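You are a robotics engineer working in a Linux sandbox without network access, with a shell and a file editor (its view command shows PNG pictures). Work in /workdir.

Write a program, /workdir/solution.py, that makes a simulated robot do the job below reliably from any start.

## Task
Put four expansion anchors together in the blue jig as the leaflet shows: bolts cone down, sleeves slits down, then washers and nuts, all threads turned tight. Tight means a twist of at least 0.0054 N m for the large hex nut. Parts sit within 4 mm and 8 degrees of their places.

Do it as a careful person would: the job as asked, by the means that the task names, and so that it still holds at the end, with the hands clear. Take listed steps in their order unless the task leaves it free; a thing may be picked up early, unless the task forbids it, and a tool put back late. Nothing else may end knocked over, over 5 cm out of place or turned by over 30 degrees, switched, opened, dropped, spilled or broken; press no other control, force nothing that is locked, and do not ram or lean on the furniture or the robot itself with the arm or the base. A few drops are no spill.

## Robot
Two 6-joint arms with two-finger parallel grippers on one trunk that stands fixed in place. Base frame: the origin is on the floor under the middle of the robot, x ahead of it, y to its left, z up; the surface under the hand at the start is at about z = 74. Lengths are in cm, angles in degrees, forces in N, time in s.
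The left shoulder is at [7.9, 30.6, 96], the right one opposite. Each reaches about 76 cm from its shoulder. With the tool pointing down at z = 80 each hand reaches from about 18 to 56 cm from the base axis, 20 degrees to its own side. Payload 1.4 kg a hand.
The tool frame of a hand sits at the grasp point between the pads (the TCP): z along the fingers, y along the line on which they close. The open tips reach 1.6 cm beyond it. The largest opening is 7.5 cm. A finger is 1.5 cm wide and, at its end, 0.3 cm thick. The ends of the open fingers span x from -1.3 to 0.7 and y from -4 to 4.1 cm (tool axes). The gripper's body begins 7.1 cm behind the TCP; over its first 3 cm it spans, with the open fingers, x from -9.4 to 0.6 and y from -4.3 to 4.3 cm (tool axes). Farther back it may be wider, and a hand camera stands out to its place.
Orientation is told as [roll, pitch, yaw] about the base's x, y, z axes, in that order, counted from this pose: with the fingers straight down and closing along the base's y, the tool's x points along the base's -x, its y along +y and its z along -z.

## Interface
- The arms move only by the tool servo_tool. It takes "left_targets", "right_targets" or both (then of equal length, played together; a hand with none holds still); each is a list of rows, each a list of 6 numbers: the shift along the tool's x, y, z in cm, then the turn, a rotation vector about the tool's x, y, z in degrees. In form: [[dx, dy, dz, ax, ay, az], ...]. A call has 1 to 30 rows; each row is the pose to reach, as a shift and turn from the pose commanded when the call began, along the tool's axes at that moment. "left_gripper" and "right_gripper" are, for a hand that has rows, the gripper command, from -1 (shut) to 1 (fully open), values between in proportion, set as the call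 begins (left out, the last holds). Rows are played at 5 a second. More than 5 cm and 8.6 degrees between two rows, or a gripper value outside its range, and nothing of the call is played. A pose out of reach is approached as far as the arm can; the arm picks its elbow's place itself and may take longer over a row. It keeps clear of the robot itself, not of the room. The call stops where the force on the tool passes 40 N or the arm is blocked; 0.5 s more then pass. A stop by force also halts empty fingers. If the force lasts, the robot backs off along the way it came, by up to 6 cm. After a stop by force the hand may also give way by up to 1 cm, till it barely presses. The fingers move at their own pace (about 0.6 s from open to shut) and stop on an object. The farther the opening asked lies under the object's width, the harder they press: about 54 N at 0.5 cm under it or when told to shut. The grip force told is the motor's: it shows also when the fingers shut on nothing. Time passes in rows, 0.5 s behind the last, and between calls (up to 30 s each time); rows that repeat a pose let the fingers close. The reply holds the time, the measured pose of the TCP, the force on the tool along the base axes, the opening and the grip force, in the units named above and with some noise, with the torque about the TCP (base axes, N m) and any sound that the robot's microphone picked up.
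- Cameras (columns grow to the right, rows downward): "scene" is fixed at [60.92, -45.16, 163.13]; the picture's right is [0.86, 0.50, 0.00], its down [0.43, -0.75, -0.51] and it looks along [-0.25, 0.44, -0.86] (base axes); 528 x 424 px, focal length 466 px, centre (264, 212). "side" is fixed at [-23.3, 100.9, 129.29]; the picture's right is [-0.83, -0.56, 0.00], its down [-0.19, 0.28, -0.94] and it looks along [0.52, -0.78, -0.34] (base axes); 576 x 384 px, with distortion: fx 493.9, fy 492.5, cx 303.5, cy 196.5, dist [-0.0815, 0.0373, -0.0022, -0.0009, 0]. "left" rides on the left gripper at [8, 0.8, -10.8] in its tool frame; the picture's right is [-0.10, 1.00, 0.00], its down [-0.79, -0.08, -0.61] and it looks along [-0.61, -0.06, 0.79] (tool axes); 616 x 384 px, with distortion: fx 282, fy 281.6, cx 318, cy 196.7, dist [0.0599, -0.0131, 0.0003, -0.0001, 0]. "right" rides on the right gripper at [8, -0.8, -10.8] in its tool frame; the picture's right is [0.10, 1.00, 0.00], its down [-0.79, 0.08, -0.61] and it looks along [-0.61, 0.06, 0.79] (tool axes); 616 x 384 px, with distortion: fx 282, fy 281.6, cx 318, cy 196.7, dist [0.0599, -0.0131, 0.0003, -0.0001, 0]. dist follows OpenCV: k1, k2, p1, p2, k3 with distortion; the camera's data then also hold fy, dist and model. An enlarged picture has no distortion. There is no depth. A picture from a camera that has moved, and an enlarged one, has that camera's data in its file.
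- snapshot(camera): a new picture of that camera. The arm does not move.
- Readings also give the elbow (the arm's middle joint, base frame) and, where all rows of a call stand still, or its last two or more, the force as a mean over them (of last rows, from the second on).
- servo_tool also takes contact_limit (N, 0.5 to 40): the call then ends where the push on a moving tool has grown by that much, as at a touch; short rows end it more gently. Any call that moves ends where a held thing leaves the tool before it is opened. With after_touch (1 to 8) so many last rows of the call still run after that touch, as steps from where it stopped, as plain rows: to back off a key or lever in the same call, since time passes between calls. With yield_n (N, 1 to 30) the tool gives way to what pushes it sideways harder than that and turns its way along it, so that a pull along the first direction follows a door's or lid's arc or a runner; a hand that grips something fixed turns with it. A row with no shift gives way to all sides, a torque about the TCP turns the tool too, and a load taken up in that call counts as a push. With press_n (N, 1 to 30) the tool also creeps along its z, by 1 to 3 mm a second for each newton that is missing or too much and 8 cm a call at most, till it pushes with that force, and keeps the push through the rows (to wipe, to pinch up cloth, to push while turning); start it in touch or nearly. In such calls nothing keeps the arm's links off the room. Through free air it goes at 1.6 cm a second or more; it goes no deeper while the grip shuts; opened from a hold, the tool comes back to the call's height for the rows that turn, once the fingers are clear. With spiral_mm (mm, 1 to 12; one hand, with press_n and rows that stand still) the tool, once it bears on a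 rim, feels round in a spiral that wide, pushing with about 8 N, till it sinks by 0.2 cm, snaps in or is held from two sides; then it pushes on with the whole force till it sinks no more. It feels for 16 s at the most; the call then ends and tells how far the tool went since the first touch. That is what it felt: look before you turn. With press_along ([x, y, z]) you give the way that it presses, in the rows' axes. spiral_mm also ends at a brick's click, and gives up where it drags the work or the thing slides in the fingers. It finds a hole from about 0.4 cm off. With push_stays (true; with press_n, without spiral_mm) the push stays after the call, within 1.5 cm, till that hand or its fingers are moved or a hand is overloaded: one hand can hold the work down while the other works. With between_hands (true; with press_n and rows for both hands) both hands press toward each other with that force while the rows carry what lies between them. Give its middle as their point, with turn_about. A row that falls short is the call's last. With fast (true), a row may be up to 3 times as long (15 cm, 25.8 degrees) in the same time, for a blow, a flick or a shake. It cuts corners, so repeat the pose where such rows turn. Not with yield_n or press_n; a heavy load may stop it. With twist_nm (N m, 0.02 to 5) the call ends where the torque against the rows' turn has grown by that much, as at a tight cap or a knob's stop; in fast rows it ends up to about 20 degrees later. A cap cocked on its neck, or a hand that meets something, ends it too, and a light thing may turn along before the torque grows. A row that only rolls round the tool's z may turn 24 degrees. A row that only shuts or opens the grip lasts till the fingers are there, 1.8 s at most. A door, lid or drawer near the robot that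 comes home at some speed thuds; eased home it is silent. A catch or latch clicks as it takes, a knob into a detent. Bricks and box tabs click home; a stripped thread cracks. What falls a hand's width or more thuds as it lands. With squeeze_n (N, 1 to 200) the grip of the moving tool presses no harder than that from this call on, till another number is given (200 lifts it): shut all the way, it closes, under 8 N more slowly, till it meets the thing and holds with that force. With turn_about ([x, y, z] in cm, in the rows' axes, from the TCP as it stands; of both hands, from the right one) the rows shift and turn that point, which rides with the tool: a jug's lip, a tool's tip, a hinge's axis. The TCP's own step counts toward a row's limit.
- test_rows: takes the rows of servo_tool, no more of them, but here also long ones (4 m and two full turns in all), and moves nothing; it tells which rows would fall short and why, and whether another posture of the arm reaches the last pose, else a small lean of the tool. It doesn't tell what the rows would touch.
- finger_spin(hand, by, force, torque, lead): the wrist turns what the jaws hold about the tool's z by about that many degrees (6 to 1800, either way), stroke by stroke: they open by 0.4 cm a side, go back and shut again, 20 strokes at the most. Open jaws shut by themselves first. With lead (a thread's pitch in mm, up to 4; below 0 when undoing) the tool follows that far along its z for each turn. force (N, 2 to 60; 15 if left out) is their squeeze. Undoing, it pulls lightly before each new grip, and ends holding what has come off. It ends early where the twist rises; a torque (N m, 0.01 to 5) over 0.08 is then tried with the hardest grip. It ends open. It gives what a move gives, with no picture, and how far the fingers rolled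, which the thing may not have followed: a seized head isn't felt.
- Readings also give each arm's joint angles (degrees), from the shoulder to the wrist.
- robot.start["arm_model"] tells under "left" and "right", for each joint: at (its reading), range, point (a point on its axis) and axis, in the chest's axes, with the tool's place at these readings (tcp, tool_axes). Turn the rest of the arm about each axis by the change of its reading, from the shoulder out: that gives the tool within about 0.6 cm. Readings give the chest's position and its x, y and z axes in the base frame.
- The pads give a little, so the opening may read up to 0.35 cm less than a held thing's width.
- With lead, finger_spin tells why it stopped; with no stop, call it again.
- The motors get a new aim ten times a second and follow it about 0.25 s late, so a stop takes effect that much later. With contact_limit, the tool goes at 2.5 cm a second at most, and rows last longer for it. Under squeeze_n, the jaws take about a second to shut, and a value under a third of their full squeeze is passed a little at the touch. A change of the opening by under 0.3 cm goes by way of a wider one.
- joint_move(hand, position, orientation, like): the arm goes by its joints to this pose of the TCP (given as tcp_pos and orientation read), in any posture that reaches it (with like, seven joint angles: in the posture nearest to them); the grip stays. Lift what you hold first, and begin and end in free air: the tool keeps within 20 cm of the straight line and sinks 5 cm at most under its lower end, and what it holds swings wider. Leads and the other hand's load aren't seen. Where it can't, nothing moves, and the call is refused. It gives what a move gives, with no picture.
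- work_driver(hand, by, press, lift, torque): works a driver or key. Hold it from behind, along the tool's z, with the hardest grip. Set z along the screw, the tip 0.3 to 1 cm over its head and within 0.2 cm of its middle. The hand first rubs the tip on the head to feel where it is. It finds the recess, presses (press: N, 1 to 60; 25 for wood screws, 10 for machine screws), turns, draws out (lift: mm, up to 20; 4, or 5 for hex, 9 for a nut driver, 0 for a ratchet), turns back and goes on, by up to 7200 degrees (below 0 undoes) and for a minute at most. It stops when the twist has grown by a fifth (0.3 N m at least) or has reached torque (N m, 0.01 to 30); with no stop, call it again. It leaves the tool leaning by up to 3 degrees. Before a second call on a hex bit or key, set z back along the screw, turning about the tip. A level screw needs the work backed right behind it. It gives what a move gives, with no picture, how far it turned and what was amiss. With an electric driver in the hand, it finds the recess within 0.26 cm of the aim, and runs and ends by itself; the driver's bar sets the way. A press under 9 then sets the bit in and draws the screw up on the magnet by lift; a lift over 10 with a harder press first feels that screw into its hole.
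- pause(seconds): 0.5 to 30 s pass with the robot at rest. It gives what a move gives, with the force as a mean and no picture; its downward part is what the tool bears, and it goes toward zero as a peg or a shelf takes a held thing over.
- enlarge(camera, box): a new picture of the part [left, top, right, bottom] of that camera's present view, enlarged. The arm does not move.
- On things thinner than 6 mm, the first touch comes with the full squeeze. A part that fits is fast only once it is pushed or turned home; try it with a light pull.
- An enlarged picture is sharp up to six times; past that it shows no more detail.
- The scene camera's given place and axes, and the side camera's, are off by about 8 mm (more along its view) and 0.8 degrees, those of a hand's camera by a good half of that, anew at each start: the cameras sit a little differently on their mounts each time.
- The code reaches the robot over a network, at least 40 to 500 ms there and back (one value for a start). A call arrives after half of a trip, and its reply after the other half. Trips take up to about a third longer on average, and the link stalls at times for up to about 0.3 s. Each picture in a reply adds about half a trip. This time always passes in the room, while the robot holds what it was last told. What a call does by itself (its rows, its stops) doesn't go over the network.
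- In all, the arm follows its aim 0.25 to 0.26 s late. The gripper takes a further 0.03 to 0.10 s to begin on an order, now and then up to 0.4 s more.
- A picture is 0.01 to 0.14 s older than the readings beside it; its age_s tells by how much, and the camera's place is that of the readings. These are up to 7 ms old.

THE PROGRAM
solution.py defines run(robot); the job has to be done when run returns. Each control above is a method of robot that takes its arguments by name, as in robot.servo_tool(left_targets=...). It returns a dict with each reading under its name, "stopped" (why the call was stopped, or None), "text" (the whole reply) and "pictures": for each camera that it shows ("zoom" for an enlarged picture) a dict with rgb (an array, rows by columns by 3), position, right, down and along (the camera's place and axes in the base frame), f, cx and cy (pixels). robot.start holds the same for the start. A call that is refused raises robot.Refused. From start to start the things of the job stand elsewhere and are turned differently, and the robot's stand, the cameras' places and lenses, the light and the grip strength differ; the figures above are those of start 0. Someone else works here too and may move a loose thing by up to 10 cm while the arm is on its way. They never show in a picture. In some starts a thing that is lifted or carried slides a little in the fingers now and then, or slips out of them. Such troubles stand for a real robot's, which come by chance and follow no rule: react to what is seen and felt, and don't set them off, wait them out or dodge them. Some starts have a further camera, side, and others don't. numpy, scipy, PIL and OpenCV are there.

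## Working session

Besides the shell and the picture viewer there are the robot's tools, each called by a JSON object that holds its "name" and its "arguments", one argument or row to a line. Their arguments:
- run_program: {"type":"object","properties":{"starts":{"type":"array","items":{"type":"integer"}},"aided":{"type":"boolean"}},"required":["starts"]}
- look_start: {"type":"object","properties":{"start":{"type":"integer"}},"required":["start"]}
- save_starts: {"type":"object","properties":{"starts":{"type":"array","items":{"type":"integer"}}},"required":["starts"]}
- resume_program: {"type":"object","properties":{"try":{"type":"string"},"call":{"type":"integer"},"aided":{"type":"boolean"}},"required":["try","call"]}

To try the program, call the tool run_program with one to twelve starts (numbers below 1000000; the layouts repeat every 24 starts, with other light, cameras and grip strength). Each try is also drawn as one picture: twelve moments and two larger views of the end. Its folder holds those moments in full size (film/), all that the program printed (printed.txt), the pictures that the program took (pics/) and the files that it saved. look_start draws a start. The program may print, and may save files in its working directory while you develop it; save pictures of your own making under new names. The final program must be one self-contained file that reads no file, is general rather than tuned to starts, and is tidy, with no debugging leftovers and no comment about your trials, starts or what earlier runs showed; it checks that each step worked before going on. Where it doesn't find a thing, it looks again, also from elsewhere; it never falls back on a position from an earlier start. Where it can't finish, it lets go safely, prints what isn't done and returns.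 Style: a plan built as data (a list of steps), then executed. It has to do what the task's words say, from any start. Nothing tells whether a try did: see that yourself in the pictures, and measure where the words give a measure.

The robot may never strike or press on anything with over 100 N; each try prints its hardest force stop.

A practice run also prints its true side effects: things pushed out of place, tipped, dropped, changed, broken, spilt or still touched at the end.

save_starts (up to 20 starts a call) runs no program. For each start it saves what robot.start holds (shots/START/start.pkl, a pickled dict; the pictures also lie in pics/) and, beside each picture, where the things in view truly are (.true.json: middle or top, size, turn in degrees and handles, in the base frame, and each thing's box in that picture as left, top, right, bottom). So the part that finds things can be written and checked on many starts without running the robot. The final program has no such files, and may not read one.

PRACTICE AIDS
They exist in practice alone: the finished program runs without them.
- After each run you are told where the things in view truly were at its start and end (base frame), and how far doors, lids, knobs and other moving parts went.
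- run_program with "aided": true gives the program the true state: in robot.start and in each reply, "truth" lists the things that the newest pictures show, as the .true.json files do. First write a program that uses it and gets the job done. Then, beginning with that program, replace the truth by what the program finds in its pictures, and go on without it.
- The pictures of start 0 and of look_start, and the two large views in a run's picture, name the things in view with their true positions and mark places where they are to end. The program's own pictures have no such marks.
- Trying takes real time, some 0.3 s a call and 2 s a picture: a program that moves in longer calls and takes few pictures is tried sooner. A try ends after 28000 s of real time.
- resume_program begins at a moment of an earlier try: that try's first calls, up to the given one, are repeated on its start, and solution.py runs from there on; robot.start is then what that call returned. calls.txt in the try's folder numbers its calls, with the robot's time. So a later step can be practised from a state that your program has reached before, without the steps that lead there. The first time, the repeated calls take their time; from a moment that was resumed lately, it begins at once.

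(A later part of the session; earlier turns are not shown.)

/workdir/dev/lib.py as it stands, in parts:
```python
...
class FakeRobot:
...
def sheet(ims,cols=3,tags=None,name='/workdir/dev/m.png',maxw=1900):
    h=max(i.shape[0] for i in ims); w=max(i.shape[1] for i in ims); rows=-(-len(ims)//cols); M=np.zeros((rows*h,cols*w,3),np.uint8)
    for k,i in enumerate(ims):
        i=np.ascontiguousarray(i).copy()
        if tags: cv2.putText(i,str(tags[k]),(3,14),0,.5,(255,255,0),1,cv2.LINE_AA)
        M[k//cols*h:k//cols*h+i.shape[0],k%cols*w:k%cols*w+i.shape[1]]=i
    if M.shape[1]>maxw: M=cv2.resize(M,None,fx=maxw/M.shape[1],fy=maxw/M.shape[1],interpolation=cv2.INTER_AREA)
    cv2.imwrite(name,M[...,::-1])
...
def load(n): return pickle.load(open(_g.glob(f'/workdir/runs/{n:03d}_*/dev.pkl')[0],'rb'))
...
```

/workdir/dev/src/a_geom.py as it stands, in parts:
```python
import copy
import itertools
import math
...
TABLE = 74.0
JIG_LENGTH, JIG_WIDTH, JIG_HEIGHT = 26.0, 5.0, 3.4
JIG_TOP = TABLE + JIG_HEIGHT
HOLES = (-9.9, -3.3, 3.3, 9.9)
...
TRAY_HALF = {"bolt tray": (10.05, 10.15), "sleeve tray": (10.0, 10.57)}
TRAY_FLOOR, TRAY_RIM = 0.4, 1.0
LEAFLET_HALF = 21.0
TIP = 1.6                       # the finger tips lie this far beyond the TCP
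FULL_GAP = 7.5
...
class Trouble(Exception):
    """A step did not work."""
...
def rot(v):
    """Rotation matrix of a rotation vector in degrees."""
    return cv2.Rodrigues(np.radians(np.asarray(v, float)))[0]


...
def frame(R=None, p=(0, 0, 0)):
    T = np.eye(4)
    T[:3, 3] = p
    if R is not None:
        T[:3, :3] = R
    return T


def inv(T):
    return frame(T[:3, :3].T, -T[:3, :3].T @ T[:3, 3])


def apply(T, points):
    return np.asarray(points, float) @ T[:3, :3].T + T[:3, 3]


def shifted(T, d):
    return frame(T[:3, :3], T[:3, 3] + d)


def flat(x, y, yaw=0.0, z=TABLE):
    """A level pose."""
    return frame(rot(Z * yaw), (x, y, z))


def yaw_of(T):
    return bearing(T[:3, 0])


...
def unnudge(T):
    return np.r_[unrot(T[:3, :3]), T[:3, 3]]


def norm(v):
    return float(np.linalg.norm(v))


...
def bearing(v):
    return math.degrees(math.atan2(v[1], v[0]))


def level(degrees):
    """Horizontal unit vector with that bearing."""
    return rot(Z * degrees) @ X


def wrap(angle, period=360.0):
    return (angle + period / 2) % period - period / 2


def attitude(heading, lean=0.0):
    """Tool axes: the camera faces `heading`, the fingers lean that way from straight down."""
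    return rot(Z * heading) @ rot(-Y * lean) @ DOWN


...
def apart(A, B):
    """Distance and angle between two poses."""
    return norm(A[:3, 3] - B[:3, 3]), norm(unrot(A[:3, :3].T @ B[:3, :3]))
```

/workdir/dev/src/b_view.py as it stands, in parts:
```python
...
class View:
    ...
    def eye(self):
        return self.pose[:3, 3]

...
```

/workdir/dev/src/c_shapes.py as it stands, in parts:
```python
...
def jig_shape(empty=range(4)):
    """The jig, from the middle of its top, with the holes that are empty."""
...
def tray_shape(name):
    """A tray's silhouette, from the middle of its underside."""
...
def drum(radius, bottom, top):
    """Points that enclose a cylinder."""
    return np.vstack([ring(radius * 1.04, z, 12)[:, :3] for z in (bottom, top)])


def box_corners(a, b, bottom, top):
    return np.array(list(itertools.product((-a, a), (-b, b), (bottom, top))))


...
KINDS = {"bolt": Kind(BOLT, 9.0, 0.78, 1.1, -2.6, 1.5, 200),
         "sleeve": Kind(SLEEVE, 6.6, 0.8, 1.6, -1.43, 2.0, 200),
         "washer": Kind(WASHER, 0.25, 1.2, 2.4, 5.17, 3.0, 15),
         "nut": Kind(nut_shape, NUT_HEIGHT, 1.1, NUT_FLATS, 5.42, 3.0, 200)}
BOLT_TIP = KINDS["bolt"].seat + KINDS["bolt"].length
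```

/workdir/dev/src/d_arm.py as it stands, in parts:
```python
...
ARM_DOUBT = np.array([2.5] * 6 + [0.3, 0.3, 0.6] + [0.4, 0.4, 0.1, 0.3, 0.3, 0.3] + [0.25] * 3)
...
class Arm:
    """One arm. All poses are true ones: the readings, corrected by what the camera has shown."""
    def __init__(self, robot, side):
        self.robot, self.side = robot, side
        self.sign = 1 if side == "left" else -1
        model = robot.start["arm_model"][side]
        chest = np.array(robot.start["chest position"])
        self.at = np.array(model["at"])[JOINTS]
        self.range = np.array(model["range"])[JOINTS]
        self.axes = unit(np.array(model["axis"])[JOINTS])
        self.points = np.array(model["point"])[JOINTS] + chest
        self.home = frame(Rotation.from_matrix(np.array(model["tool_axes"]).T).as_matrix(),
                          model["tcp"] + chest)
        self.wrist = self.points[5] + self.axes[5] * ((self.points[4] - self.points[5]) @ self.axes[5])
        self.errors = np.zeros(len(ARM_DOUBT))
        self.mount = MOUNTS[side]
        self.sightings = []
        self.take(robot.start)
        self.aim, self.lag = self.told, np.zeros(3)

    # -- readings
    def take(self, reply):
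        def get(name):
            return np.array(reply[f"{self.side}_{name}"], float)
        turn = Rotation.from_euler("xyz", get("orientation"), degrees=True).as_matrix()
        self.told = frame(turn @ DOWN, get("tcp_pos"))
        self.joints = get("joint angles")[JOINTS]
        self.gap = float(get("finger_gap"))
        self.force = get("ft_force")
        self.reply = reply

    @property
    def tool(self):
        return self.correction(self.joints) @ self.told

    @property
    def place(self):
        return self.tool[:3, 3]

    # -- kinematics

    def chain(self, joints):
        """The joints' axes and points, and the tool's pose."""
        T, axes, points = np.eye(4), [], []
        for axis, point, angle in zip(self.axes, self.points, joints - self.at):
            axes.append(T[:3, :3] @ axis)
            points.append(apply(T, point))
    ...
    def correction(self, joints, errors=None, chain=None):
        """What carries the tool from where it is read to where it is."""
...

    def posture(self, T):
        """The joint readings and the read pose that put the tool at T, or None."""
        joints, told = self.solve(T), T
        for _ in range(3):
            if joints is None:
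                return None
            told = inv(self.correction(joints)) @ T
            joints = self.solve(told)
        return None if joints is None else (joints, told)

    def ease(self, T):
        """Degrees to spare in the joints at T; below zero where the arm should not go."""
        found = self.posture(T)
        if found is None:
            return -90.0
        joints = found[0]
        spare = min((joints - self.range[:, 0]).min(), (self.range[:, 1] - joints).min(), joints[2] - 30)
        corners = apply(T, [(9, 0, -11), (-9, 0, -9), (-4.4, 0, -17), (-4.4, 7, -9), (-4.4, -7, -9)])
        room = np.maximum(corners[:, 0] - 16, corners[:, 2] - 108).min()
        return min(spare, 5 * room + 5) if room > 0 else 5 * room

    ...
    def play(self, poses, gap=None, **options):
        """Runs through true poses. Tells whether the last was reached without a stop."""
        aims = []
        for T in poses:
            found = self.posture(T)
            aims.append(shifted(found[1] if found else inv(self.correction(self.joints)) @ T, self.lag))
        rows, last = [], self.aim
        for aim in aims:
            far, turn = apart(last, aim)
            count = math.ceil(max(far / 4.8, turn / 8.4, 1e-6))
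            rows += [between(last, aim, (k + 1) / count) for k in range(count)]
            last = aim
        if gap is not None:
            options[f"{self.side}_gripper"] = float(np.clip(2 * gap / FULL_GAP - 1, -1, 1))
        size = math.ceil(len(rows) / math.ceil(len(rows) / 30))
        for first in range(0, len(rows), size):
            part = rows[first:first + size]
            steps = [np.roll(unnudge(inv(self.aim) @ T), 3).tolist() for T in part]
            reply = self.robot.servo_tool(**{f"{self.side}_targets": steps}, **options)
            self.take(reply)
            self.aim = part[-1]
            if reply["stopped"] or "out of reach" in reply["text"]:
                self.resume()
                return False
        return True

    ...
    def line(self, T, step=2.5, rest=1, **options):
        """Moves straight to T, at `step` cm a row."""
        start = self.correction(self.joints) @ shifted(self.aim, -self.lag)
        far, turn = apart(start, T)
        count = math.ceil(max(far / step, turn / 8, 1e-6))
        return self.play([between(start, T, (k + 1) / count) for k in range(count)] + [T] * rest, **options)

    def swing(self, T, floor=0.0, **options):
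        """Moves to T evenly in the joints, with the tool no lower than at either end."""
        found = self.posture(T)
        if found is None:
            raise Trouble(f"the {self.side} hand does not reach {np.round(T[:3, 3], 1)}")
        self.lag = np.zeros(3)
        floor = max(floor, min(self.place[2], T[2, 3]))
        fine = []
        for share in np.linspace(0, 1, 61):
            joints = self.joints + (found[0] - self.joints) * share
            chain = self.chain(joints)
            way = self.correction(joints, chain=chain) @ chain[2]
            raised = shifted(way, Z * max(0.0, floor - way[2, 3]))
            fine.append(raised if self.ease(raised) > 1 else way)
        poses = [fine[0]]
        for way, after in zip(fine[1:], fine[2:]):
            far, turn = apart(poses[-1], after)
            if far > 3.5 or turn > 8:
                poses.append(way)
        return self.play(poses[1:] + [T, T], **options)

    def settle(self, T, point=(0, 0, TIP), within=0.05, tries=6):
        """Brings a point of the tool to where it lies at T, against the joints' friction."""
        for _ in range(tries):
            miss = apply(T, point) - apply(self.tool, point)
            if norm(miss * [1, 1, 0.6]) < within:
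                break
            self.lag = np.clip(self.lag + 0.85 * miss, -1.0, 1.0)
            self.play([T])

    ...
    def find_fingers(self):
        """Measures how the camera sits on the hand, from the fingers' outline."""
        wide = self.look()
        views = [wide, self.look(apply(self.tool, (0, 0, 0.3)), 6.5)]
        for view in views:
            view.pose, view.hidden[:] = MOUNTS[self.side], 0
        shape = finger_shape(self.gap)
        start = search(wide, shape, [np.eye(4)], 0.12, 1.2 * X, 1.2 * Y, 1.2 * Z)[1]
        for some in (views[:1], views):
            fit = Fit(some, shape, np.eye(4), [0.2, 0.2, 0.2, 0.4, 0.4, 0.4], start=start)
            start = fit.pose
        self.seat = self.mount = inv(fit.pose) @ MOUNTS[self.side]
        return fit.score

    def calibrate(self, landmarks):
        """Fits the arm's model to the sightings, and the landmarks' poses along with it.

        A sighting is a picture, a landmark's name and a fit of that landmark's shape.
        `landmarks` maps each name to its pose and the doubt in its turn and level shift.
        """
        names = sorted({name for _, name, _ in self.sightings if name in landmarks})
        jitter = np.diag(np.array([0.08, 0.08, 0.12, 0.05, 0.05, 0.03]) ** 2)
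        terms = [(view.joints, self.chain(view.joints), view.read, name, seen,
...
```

```bash
cd /workdir && python3 - <<'E'
p='dev/src/d_arm.py'; s=open(p).read()
a=s.index("    def swing(self"); b=s.index("    def settle(")
s=s[:a]+'''    def sweep(self, T):
        """Poses from here to T, evenly in the joints."""
        found = self.posture(T)
        if found is None:
            raise Trouble(f"the {self.side} hand does not reach {np.round(T[:3, 3], 1)}")
        fine = []
        for share in np.linspace(0, 1, 61):
            joints = self.joints + (found[0] - self.joints) * share
            chain = self.chain(joints)
            fine.append(self.correction(joints, chain=chain) @ chain[2])
        poses = [self.tool]
        for way, after in zip(fine[1:], fine[2:]):
            far, turn = apart(poses[-1], after)
            if far > 3.5 or turn > 8:
                poses.append(way)
        return poses + [T]

'''+s[b:]
s=s.replace("within=0.05, tries=6","within=0.08, tries=4")
s=s.replace('''        self.sightings = []
''','''        self.sightings = []
        self.load = None            # the part in the fingers, with its pose in tool axes
        self.resting = False
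''')
s=s.replace('''        self.force = get("ft_force")
        self.reply = reply
''','''        self.text = reply["text"]
''')
s=s.replace('''    @property
    def place(self):
        return self.tool[:3, 3]
''','''    @property
    def place(self):
        return self.tool[:3, 3]

    @property
    def base(self):
        return self.points[0]
''')
s=s.replace('''    def ease(self, T):
        """Degrees to spare in the joints at T; below zero where the arm should not go."""
        found = self.posture(T)''','''    def ease(self, T):
        """Degrees to spare in the joints at T; below zero where the arm should not go."""
        found = self.posture(T, 1)''')
s=s.replace("def posture(self, T):","def posture(self, T, rounds=3):").replace("for _ in range(3):\n            if joints is None","for _ in range(rounds):\n            if joints is None")
s=s.replace('''        if gap is not None:
            options[f"{self.side}_gripper"] = float(np.clip(2 * gap / FULL_GAP - 1, -1, 1))
        size''','''        self.resting = False
        if gap is not None:
            options.update(self.opening(gap))
        size''')
s=s.replace('''        options[f"{self.side}_gripper"] = float(np.clip(2 * gap / FULL_GAP - 1, -1, 1))
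        self.take(self.robot.servo_tool(**{f"{self.side}_targets": [[0.0] * 6] * 4}, **options))
''','''        options.update(self.opening(gap))
        self.take(self.robot.servo_tool(**{f"{self.side}_targets": [[0.0] * 6] * 4}, **options))

    def opening(self, gap):
        return {f"{self.side}_gripper": float(np.clip(2 * gap / FULL_GAP - 1, -1, 1))}
''')
s=s.replace("0.12, 1.2 * X, 1.2 * Y, 1.2 * Z)[1]","0.12, 1.6 * X, 1.6 * Y, 1.6 * Z)[1]")
a=s.index("    def calibrate(")
s=s[:a]+'''    def note(self, view, thing, fit):
        """Keeps a sighting of a thing for the calibration."""
        jitter = np.diag(np.array([0.08, 0.08, 0.12, 0.05, 0.05, 0.03]) ** 2)
        weigh = np.linalg.inv(np.linalg.cholesky(fit.covariance + jitter))
        self.sightings.append((view.joints, view.read, thing, inv(view.pose) @ fit.pose, weigh))

    def calibrate(self, turn, shift):
        """Fits the arm's model to its sightings, and the level poses of the things sighted.

        These are in doubt by `turn` and `shift`. Returns their new poses and the typical miss.
        """
        things = list(dict.fromkeys(sighting[2] for sighting in self.sightings))
        chains = [self.chain(sighting[0]) for sighting in self.sightings]
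        count, tips = len(ARM_DOUBT), frame(p=(0, 0, TIP))

        def unpack(x):
            errors = x[:count] * ARM_DOUBT
            poses = {thing: thing.pose @ flat(w[0] * shift, w[1] * shift, w[2] * turn, 0)
                     for thing, w in zip(things, x[count:].reshape(-1, 3))}
            return errors, tips @ frame(rot(errors[15:])) @ inv(tips) @ self.seat, poses

        def misses(x):
            errors, mount, poses = unpack(x)
            return np.concatenate([x] + [
                weigh @ unnudge(inv(self.correction(joints, errors, chain) @ read @ mount @ seen) @ poses[thing])
                for chain, (joints, read, thing, seen, weigh) in zip(chains, self.sightings)])

        start = np.r_[self.errors / ARM_DOUBT, np.zeros(3 * len(things))]
        result = least_squares(misses, start, loss="soft_l1", f_scale=2.0, ftol=1e-4)
        self.errors, self.mount, poses = unpack(result.x)
        return poses, abs(result.fun[len(start):]).reshape(-1, 6).max(1)

'''
open(p,'w').write(s)
E
cat > dev/src/f_bench.py <<'E'
# ----------------------------------------------------------------- the bench

@dataclass(eq=False)
class Thing:
    kind: str
    pose: np.ndarray

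    @property
    def place(self):
        return self.pose[:3, 3]


class Part(Thing):
    @property
    def middle(self):
        return apply(self.pose, Z * KINDS[self.kind].length / 2)

    @property
    def lying(self):
        return abs(self.pose[2, 2]) < 0.6

    @property
    def hull(self):
        return apply(self.pose, drum(KINDS[self.kind].radius, 0, KINDS[self.kind].length))


def lying_pose(kind, middle, yaw):
    """The pose of a part on its side, with the end that goes up pointing along `yaw`."""
    return frame(rot(Z * yaw) @ rot(Y * 90), middle) @ frame(p=-Z * KINDS[kind].length / 2)


def tray_load(tray):
    """The parts that a tray is made to hold, each in its cradle, on its peg or on the rail."""
    steps = np.arange(4) - 1.5
    if tray.kind == "bolt tray":
        return [Part("bolt", tray.pose @ lying_pose("bolt", (4.4 * k, 0, 2.0), -90)) for k in steps]
    return [Part(kind, tray.pose @ frame(p=(x, 4.6 * k, z))) for k in steps
            for kind, x, z in (("sleeve", 6.0, TRAY_FLOOR), ("washer", 0.0, 1.25))]


def tray_blocks(name):
    """A tray's rims and fittings, each as x, y, half sizes and height."""
    (a, b), steps = TRAY_HALF[name], np.arange(4) - 1.5
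    blocks = [block for s in (-1, 1) for block in ((s * (a - 0.2), 0, 0.2, b, TRAY_RIM),
                                                   (0, s * (b - 0.2), a, 0.2, TRAY_RIM))]
    if name == "bolt tray":
        return blocks + [(4.4 * k, y, 1.0, 0.4, 2.0) for k in steps for y in (-2.9, 1.7)]
    return blocks + [(0, 0, 0.5, 8.8, 1.25)] + [(6.0, 4.6 * k, 0.6, 0.6, 2.0) for k in steps]


@functools.lru_cache(None)
def hand_balls(gap):
    """Balls that outline the hand, each as x, y, z and radius, in tool axes."""
    balls = [(8.3, 0, -11.5, 2.8), (-4.4, 0, -13, 4.5), (-4.4, 0, -18, 5.0)]
    for z in (TIP, 1.2, 0.8, 0.3, -0.4, -1.2, -2.5, -4.0, -5.5):
        thick = np.interp(-z, (-TIP, 1.06, 7.1), (0.3, 0.78, 3.35))
        balls += [(x, side * (gap / 2 + out), z, 0) for x in np.linspace(-0.75 - 0.84 * (TIP - z), 0.48, 5)
                  for side in (-1, 1) for out in (0, thick)]
    balls += [(x, y * wide, z, 0) for x in np.linspace(-9.4, 0.7, 5) for y in np.linspace(-1, 1, 5)
              for z, wide in ((-7.1, 4.3), (-10.0, 6.0))]
    return np.array(balls)


def beside(points, blocks):
    """Level distance from each point to each block; below zero inside."""
    dx, dy = points[..., None, 0] - blocks[:, 0], points[..., None, 1] - blocks[:, 1]
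    a = abs(dx * blocks[:, 2] + dy * blocks[:, 3]) - blocks[:, 4]
    b = abs(dy * blocks[:, 2] - dx * blocks[:, 3]) - blocks[:, 5]
    return np.hypot(np.maximum(a, 0), np.maximum(b, 0)) + np.minimum(np.maximum(a, b), 0)


def room(T, balls, blocks):
    """The least distance between some balls, carried at T, and the blocks."""
    points = apply(T, balls[:, :3])
    side, over = beside(points, blocks), points[:, 2:] - blocks[:, 6]
    distance = np.hypot(np.maximum(side, 0), np.maximum(over, 0)) + np.minimum(np.maximum(side, over), 0)
    return (distance - balls[:, 3:]).min()


def rise(T, balls, blocks, margin):
    """How far some balls, carried at T, must go up to pass over the blocks."""
    points, radii = apply(T, balls[:, :3]), balls[:, 3:] + margin
    return max(0.0, ((blocks[:, 6] + radii - points[:, 2:]) * (beside(points, blocks) < radii)).max())


def block(T, x, y, a, b, height):
    """An upright box on the table: its middle, the direction of its x, its half sizes, its top."""
    return (*apply(T, (x, y, 0))[:2], T[0, 0], T[1, 0], a, b, TABLE + height)


class Bench:
    """What is known of the things on the table."""

    def __init__(self):
        self.jig = self.leaflet = self.front = None
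        self.trays, self.loose = [], []
        self.fitted = [[] for _ in HOLES]

    def hole(self, index, height=0.0):
        return apply(self.jig.pose, (HOLES[index], 0, height))

    def parts(self, kind):
        return [part for part in self.loose if part.kind == kind]

    def tray_at(self, point, margin=0.0):
        for tray in self.trays:
            if (abs(apply(inv(tray.pose), point)[:2]) < np.add(TRAY_HALF[tray.kind], margin)).all():
                return tray
        return None

    def floor(self, point):
        """The height of the surface that a part rests on there."""
        if (abs(apply(inv(self.jig.pose), point)[:2]) < (JIG_LENGTH / 2, JIG_WIDTH / 2)).all():
            return JIG_TOP
        return TABLE + (TRAY_FLOOR if self.tray_at(point) else 0.0)

    def move(self, thing, T):
        """Gives the jig or a tray a new level pose; what lies on a tray goes along."""
        T = flat(*T[:2, 3], yaw_of(T), thing.place[2])
        for part in self.loose:
            if self.tray_at(part.middle) is thing:
                part.pose = T @ inv(thing.pose) @ part.pose
        thing.pose = T

    def shape(self, thing):
        if thing.kind == "jig":
            return jig_shape([k for k, parts in enumerate(self.fitted) if not parts])
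        return tray_shape(thing.kind)

    def anchor_hulls(self):
        return [self.hole(k) + drum(max(KINDS[kind].radius for kind in parts), 0, BOLT_TIP)
                for k, parts in enumerate(self.fitted) if parts]

    def jig_hull(self):
        return apply(self.jig.pose, box_corners(JIG_LENGTH / 2, JIG_WIDTH / 2, -JIG_HEIGHT, 0))

    def leaflet_hull(self):
        return apply(self.leaflet, [(x, s * LEAFLET_HALF, z) for s in (-1, 1) for x, z in ((0, 0), (9, 28), (18, 0))])

    def blocks(self, but=None, floors=True):
        """Everything as upright boxes, but for one thing or the anchor in one hole."""
        everywhere = np.eye(4)
        if self.leaflet is None:
            return np.array([block(everywhere, 0, 0, 200, 200, 10), block(everywhere, 155, 0, 100, 200, 30)])
        blocks = [block(self.leaflet, 9, 0, 9 - 0.3 * z, LEAFLET_HALF, z + 4) for z in range(0, 28, 4)]
        if floors:
            blocks.append(block(everywhere, 0, 0, 200, 200, -0.5))
            blocks += [block(tray.pose, 0, 0, *TRAY_HALF[tray.kind], TRAY_FLOOR - 0.5) for tray in self.trays]
        blocks += [block(tray.pose, *row) for tray in self.trays for row in tray_blocks(tray.kind)]
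        if but is not self.jig:
            blocks.append(block(self.jig.pose, 0, 0, JIG_LENGTH / 2, JIG_WIDTH / 2, JIG_HEIGHT))
        for k, parts in enumerate(self.fitted):
            if parts and but != k:
                radius = max(KINDS[kind].radius for kind in parts)
                blocks.append(block(self.jig.pose, HOLES[k], 0, radius, radius, JIG_HEIGHT + BOLT_TIP + 0.1))
        for part in self.loose:
            if part is not but:
                T = flat(*part.middle[:2], bearing(part.pose[:3, 2 if part.lying else 0]))
                blocks.append(block(T, 0, 0, *apply(inv(T), part.hull).max(0)))
        return np.array(blocks)


E
cat > dev/src/g_plan.py <<'E'
# ------------------------------------------------------------------ planning

PAD = np.array([(0.48, 0, -6.0), (0.48, 0, TIP), (-0.75, 0, TIP), (-7.1, 0, -6.0)])
FIRST_TURN = 120                # degrees by which the thread is started


def viewpoint(at, heading, lean, distance):
    """The tool pose from which a place shows in the free part of the hand's picture."""
    R = attitude(heading, lean)
    return frame(R, at - R @ (distance * rot(-Y * 22) @ Z + (8, 0, -10.7)))


@functools.lru_cache(None)
def pad_point(lean, under):
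    """The middle of a leaning pad at a height over its lowest corner, in tool axes."""
    R = attitude(0, lean)
    corners = PAD @ R.T
    low = corners[:, 2].argmin()
    height = corners[low, 2] + under
    middle = np.mean([np.interp(height, edge[:, 2], edge[:, 0]) for edge in (corners[low::-1], corners[low:])])
    return R.T @ (middle, 0, height)


def grasp_choices(part, floor):
    """How a part may be taken. Each choice comes with its cost: headings, leans, rolls about the
    heading, then holds (the height on the part's axis, and how far the tips go under it)."""
    if part.lying:
        along = {"bolt": 4.8, "sleeve": 4.6}.get(part.kind, KINDS[part.kind].length / 2)
        clear = apply(part.pose, Z * along)[2] - floor
        down = bearing(-part.pose[:3, 2])
        return ({down: 0, down + 180: 0.5}, {40: 0, 30: 0.3, 50: 0.3, 15: 0.8},
                {0: 0, 12: 0.3, -12: 0.3, 24: 0.8, -24: 0.8},
                {(along, round(min(1.15, clear - 0.15), 1)): 0, (along, round(min(0.7, clear - 0.35), 1)): 0.4})
    if part.kind == "nut":
        return ({yaw_of(part.pose) + 60 * k: 0 for k in range(6)},
                {0: 0, 10: 0.1, 20: 0.3, 32: 0.6, 45: 1.0, -12: 0.4}, {0: 0},
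                {(0.65, 0.45): 0, (0.8, 0.35): 0.5, (0.9, 0.2): 1.6})
    headings = {heading: 0 for heading in range(0, 360, 15)}
    if part.kind == "washer":
        hold = (0.12, 0.45) if part.place[2] - floor > 0.5 else (0.2, 0.2)
        return headings, {0: 0, 12: 0.1, 24: 0.3, 36: 0.6, 48: 1.0}, {0: 0}, {hold: 0}
    return (headings, {20: 0, 10: 0.2, 30: 0.2, 0: 0.5, 42: 0.6}, {0: 0},
            {(KINDS[part.kind].length - 1.0, 1.0): 0})


@dataclass
class Grasp:
    cost: float
    arm: Arm
    pose: np.ndarray
    gap: float
    clear: float        # from this far above it, the fingers are over the part


def grasps(bench, arms, part):
    """The grasps of a part that the arms can make, the best first."""
    kind = KINDS[part.kind]
    headings, leans, rolls, holds = grasp_choices(part, bench.floor(part.middle))
    blocks = bench.blocks(but=part)
    blocks = blocks[beside(part.middle, blocks) < 24]
    variants = sorted((cost + 1.5 * abs(offset) + 0.3 * (spare < 1), hold, offset, kind.width + spare)
                      for hold, cost in holds.items() for offset in (0, 0.25, -0.25, 0.45, -0.45)
                      for spare in (1.6, 0.8))
    found = []
    for heading, lean, roll in itertools.product(headings, leans, rolls):
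        R = rot(level(heading) * roll) @ attitude(heading, lean)

        def pose(hold, offset):
            return frame(R, apply(part.pose, Z * hold[0]) + offset * level(heading) - R @ pad_point(lean, hold[1]))

        T = pose(*variants[0][1:3])
        clear = part.hull[:, 2].max() - apply(T, PAD)[:, 2].min()
        eases = {arm: arm.ease(shifted(T, Z * (clear + 4))) for arm in arms}
        eases = {arm: min(ease, arm.ease(T)) for arm, ease in eases.items() if ease > 0}
        best = (np.inf,)
        for cost, hold, offset, gap in variants if eases else []:
            if cost < best[0]:
                T = pose(hold, offset)
                space = min(room(T, hand_balls(width), blocks) for width in (gap, kind.width))
                best = min(best, (cost + 5 * max(0.0, 0.4 - space) + 15 * max(0.0, 0.1 - space), hold, offset, gap))
        for arm, ease in eases.items():
            T = pose(*best[1:3])
            cost = (best[0] + headings[heading] + leans[lean] + rolls[roll] + 0.06 * max(0, 14 - ease)
                    + 0.25 * (apart(arm.tool, T)[1] > 8) + 0.002 * abs(wrap(heading - bearing(part.middle - arm.base))))
            if ease > 0 and best[0] < 9:
                found.append(Grasp(cost, arm, T, best[3], clear))
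    return sorted(found, key=lambda grasp: grasp.cost)


def mouth_height(kind):
    """The height over the jig at which a part first meets what it goes into or onto."""
    return 0.0 if kind == "bolt" else BOLT_TIP


def placing(bench, arm, kind, held, hole, turn=0):
    """The best tool pose that stands a held part at the mouth of its place, or None.

    From there the hand must be able to take it down to its seat and to turn it clockwise by `turn`.
    """
    blocks, balls = bench.blocks(but=hole), hand_balls(KINDS[kind].width + 1.6)
    mouth, poses, scores = bench.hole(hole, mouth_height(kind)), [], []
    for yaw in range(0, 360, 15):
        T = flat(*mouth[:2], yaw, mouth[2]) @ inv(held)
        deep = shifted(T, Z * (KINDS[kind].seat - mouth_height(kind)))
        space = room(deep, balls, blocks)
        ease = min(arm.ease(deep), arm.ease(shifted(T, Z * KINDS[kind].hover))) if space > 0.3 else -90
        poses.append(T)
        scores.append(min(ease, 30) + 4 * min(space, 2.5) if ease > 1 else -90)
    scores = np.min([np.roll(scores, k) for k in range(turn // 15 + 1)], 0)
    return poses[scores.argmax()] if scores.max() > 0 else None


def jig_routes(bench, goals):
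    """Ways to slide the jig to one of some goals, the best first, each with the parts in its way.

    A goal is a cost, x, y and the turn from where the jig stands; a way is rows of x, y and yaw.
    """
    start = np.array([*bench.jig.place[:2], yaw_of(bench.jig.pose)])
    areas = [(tray.pose, 0, *TRAY_HALF[tray.kind]) for tray in bench.trays] + [(bench.leaflet, 9, 9, LEAFLET_HALF)]
    blocks = np.array([block(T, x, 0, a, b, 1) for T, x, a, b in areas])
    corners = np.vstack([apply(T, box_corners(a, b, 0, 0)[::2] + x * X) for T, x, a, b in areas])
    parts = [part for part in bench.loose if not bench.tray_at(part.middle)]
    spots = np.vstack([corners] + [part.middle for part in parts])
    sizes = np.array([KINDS[part.kind].length / 2 * part.lying + KINDS[part.kind].radius for part in parts])
    rim = [(x, y) for x in np.linspace(-1, 1, 3) * JIG_LENGTH / 2 for y in (-JIG_WIDTH / 2, JIG_WIDTH / 2)]

    def spaces(states):
        """The room between the jig and the fixed things, and between it and each loose part."""
        rows = states.reshape(-1, 3)
        c, s = np.cos(np.radians(rows[:, 2])), np.sin(np.radians(rows[:, 2]))
        points = np.array([(rows[:, 0] + x * c - y * s, rows[:, 1] + x * s + y * c) for x, y in rim]).transpose(2, 0, 1)
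        near = beside(spots, np.c_[rows[:, :2], c, s, np.tile((JIG_LENGTH / 2, JIG_WIDTH / 2), (len(rows), 1))]).T
        fixed = np.min([beside(points, blocks).min((1, 2)), near[:, :len(corners)].min(1),
                        points[..., 0].min(1) - max(bench.front - 5, 12), rows[:, 0] - bench.front - 4], 0)
        return fixed.reshape(states.shape[:-1]), (near[:, len(corners):] - sizes).reshape(*states.shape[:-1], -1)

    def costs(ways):
        fixed, loose = spaces(ways)
        hit = loose.min(1) < np.minimum(1.3, loose_now - 0.2)
        return (20 * np.maximum(min(1.2, fixed_now) - fixed.min(1), 0) + 0.5 * (np.maximum(3 - fixed, 0) ** 2).mean(1)
                + np.where(hit, 1.5, 0.5 * np.maximum(np.minimum(2.5, loose_now) - loose.min(1), 0)).sum(1)), hit

    fixed_now, loose_now = spaces(start)
    ends = np.array([(x, y, start[2] + turn) for _, x, y, turn in goals])
    prices = np.array([goal[0] for goal in goals])
    order = np.argsort(prices + costs(ends[:, None])[0])
    bends = np.array(list(itertools.product((0.3, 0.7), range(-12, 13, 3), range(-12, 13, 3), np.linspace(0, 1, 5))))
    found, shares = [], np.linspace(0, 1, 15)[:, None]
    for side in (-1, 1):
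        for k in [k for k in order if side * goals[k][3] >= 0][:4]:
            vias = start + np.c_[bends[:, :1] * (ends[k] - start)[:2] + bends[:, 1:3], bends[:, 3] * goals[k][3]]
            ways = np.concatenate([start + (vias[:, None] - start) * shares,
                                   vias[:, None] + (ends[k] - vias[:, None]) * shares[1:]], 1)
            cost, hit = costs(ways)
            cost += prices[k] + 0.03 * np.linalg.norm(np.diff(ways, axis=1) * (1, 1, 0.15), axis=2).sum(1)
            found += [(cost[i], ways[i], list(itertools.compress(parts, hit[i]))) for i in np.argsort(cost)[:60:6]]
    return [(way, parts) for cost, way, parts in sorted(found, key=lambda route: route[0]) if cost < 30]


def jig_grip(bench, arm, way):
    """A hold on the jig, in its own axes, with which the arm can follow a way; or None."""
    blocks, jig = bench.blocks(but=bench.jig), bench.jig.pose
    anchors = np.array([row for row in blocks if beside(row[:2], np.array([block(jig, 0, 0, 13, 1, 0)]))[0] < 0])
    others = np.array([row for row in blocks if not any((row == anchor).all() for anchor in anchors)])
    ends = [flat(*way[k], JIG_TOP) for k in (0, -1)]
    for along, lean in sorted(itertools.product((0, 3, -3, 6, -6), (0, 10, 22)), key=lambda c: abs(c[0]) + c[1] / 4):
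        for heading, depth in itertools.product((0, 180), (2.2, 1.7, 1.3)):
            R = attitude(heading, lean)
            grip = frame(R, (along, 0, -0.4 * depth) - R @ pad_point(lean, 0.6 * depth))
            balls = hand_balls(FULL_GAP)
            if (min(room(T @ grip, balls, others) for T in ends) > 0.2
                    and (not len(anchors) or room(jig @ grip, balls, anchors) > 0.6)
                    and all(arm.ease(shifted(T @ grip, Z * 8)) > 0 for T in ends)
                    and all(arm.ease(flat(*state, JIG_TOP) @ grip) > 4 for state in way[::4])):
                return grip
    return None


E
cat > dev/t18.py <<'E'
exec(open('/workdir/dev/lib.py').read())
import json
def truth_bench(n):
    th={}
    for f in _g.glob(f'/workdir/shots/{n}/pics/*.true.json'):
        for t in json.load(open(f))['things']: th[(t['name'],tuple(np.round(t['centre'],1)))]=t
    th=list(th.values()); g=lambda s:[t for t in th if s in t['name']]
    B=Bench(); j=g('jig')[0]; B.jig=Thing('jig',flat(*j['centre'][:2],j['yaw'],JIG_TOP))
    w=np.mean([t['centre'] for t in g('washer')],0); b=np.mean([t['centre'] for t in g('bolt')],0)
    B.trays=[Thing('bolt tray',flat(*b[:2],wrap(g('bolt')[0]['yaw'],180))),Thing('sleeve tray',flat(*w[:2],wrap(g('sleeve')[0]['yaw']+10,20)))]
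    B.loose=[p for t in B.trays for p in tray_load(t)]+[Part('nut',flat(*t['centre'][:2],t['yaw'],t['centre'][2]-.5)) for t in g('nut')]
    B.leaflet=flat(w[0]+13.8,w[1]+29); B.front=w[0]-26; return B
def work_goals(B):
    yaw=yaw_of(B.jig.pose)
    return [(0.08*abs(x-29)+0.06*abs(y+3),x,y,wrap(90-yaw,180)+k) for x in np.arange(25,36,1.) for y in(-7,-5,-3,-1,1) for k in(-180,0,180) if abs(wrap(90-yaw,180)+k)<170]
if __name__=='__main__':
  ims=[]
  for n in range(24):
    B=truth_bench(n); rb=FakeRobot(n); L=Arm(rb,'left'); t=time.time()
    R=jig_routes(B,work_goals(B)); t1=time.time()-t
    for i,(way,parts) in enumerate(R):
        g=jig_grip(B,L,way)
        if g is not None: break
    im=np.full((280,440,3),200,np.uint8); px=lambda P:np.round(np.c_[(70-P[:,1])*4,(80-P[:,0])*4]).astype(np.int32)
    for r in B.blocks(floors=False): cv2.polylines(im,[px(apply(frame(rot(Z*bearing(r[2:4])),(*r[:2],0)),box_corners(r[4],r[5],0,0)[[0,2,6,4]]))],True,(0,0,160))
    for st in way[::4]: cv2.polylines(im,[px(apply(flat(*st),box_corners(13,2.5,0,0)[[0,2,6,4]]))],True,(0,130,0))
    for p in parts: cv2.circle(im,tuple(px(p.middle[None])[0]),7,(255,0,0),2)
    cv2.line(im,(0,int((80-B.front)*4)),(440,int((80-B.front)*4)),(0,0,0)); ims.append(im)
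    home=B.jig.pose; B.jig.pose=flat(*way[-1],JIG_TOP); B.loose=[]; B.fitted=[list(KINDS)]*4
    goals=[(0.3*math.hypot(dx,dy)+.05*abs(da),home[0,3]+dx,home[1,3]+dy,way[0,2]-way[-1,2]+da) for dx in(-2,0,2) for dy in(-2,0,2) for da in(-8,0,8)]
    R2=jig_routes(B,goals)
    for i2,(w2,_) in enumerate(R2):
        g2=jig_grip(B,L,w2)
        if g2 is not None: break
    f=lambda g:None if g is None else (round(g[0,3],1),round(g[2,3],1),round(math.degrees(math.acos(-g[2,2]))))
    print(n,f'{t1:.1f} {time.time()-t:.1f}s',i,way[-1],round(way[-1,2]-way[0,2]),len(parts),f(g),'| back',i2,w2[-1]-way[0],f(g2))
  sheet(ims,4,range(24))
E
sed -i 's/^import itertools/import functools\nimport itertools/' dev/src/a_geom.py
sed -i 's/flat(\*way\[k\], JIG_TOP)/flat(*way[k], JIG_TOP)/' dev/src/g_plan.py
python3 dev/t18.py 2>&1 | sed 's/np.float64//g'
```

```text
0 1.0 29.8s 40 [ 29.  -3. -90.] -104 0 ((-0.7), (-0.6), 0) | back 0 [0. 0. 0.] ((-0.5), (0.3), 0)
1 0.9 17.3s 23 [29. -3. 90.] -87 1 ((0.7), (-0.6), 0) | back 0 [0. 0. 0.] ((0.5), (0.3), 0)
2 0.8 2.1s 0 [25. -3. 90.] -4 2 ((0.7), (-0.6), 0) | back 0 [ 0.  0. -8.] ((0.5), (0.3), 0)
3 0.8 2.4s 0 [ 31.  -3. -90.] -6 0 ((-0.7), (-0.6), 0) | back 0 [0. 0. 0.] ((-0.5), (0.3), 0)
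4 1.4 1.9s 0 [ 26.  -3. -90.] -57 1 ((-0.7), (-0.6), 0) | back 0 [0. 0. 0.] ((-0.5), (0.3), 0)
5 1.5 2.0s 0 [ 29.  -3. -90.] -15 0 ((-0.7), (-0.6), 0) | back 0 [0. 0. 0.] ((-0.5), (0.3), 0)
6 1.0 1.6s 0 [31. -3. 90.] -52 1 ((0.7), (-0.6), 0) | back 0 [0. 0. 0.] ((0.5), (0.3), 0)
7 1.5 8.2s 7 [29. -3. 90.] -83 1 ((0.7), (-0.6), 0) | back 0 [0. 0. 0.] ((0.5), (0.3), 0)
8 1.1 31.1s 40 [31.  1. 90.] -80 0 ((0.7), (-0.6), 0) | back 0 [0. 0. 0.] ((0.5), (0.3), 0)
9 0.8 28.8s 40 [26.  1. 90.] -90 0 ((0.7), (-0.6), 0) | back 0 [0. 0. 0.] ((0.5), (0.3), 0)
10 0.9 15.8s 22 [  26.   -3. -270.] -102 0 ((0.7), (-0.6), 0) | back 0 [  0.   0. 360.] ((0.5), (0.3), 0)
11 1.0 1.6s 0 [ 31.   1. -90.] -168 1 ((-0.7), (-0.6), 0) | back 0 [0. 0. 0.] ((-0.5), (0.3), 0)
12 0.6 1.6s 0 [29. -3. 90.] -2 0 ((0.7), (-0.6), 0) | back 0 [0. 0. 0.] ((0.5), (0.3), 0)
13 1.0 31.7s 40 [  31.    1. -270.] -122 0 ((0.7), (-0.6), 0) | back 0 [  0.   0. 360.] ((0.5), (0.3), 0)
14 0.9 20.6s 30 [ 29.  -3. -90.] -86 0 ((-0.7), (-0.6), 0) | back 0 [0. 0. 0.] ((-0.5), (0.3), 0)
15 1.0 1.9s 0 [31. -3. 90.] 0 0 ((0.7), (-0.6), 0) | back 0 [0. 0. 0.] ((0.5), (0.3), 0)
16 0.8 1.5s 0 [32. -3. 90.] -35 0 ((0.7), (-0.6), 0) | back 0 [0. 0. 0.] ((0.5), (0.3), 0)
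17 0.9 28.6s 40 [  32.   -3. -270.] -103 0 ((0.7), (-0.6), 0) | back 0 [  0.   0. 360.] ((0.5), (0.3), 0)
18 0.8 1.3s 0 [ 29.  -3. -90.] 24 1 ((-0.7), (-0.6), 0) | back 0 [0. 0. 0.] ((-0.5), (0.3), 0)
19 0.8 4.6s 5 [  35.   -3. -270.] -101 0 ((0.7), (-0.6), 0) | back 0 [  0.   0. 360.] ((0.5), (0.3), 0)
20 1.0 28.3s 40 [ 29.  -3. -90.] -74 0 ((-0.7), (-0.6), 0) | back 0 [0. 0. 0.] ((-0.5), (0.3), 0)
21 1.0 1.6s 0 [29. -3. 90.] -39 0 ((0.7), (-0.6), 0) | back 0 [0. 0. 0.] ((0.5), (0.3), 0)
22 0.8 1.4s 0 [25. -3. 90.] -13 2 ((0.7), (-0.6), 0) | back 0 [0. 0. 0.] ((0.5), (0.3), 0)
23 0.4 1.0s 0 [29. -3. 90.] 9 1 ((0.7), (-0.6), 0) | back 0 [ 0. -2.  0.] ((0.5), (0.3), 0)
```

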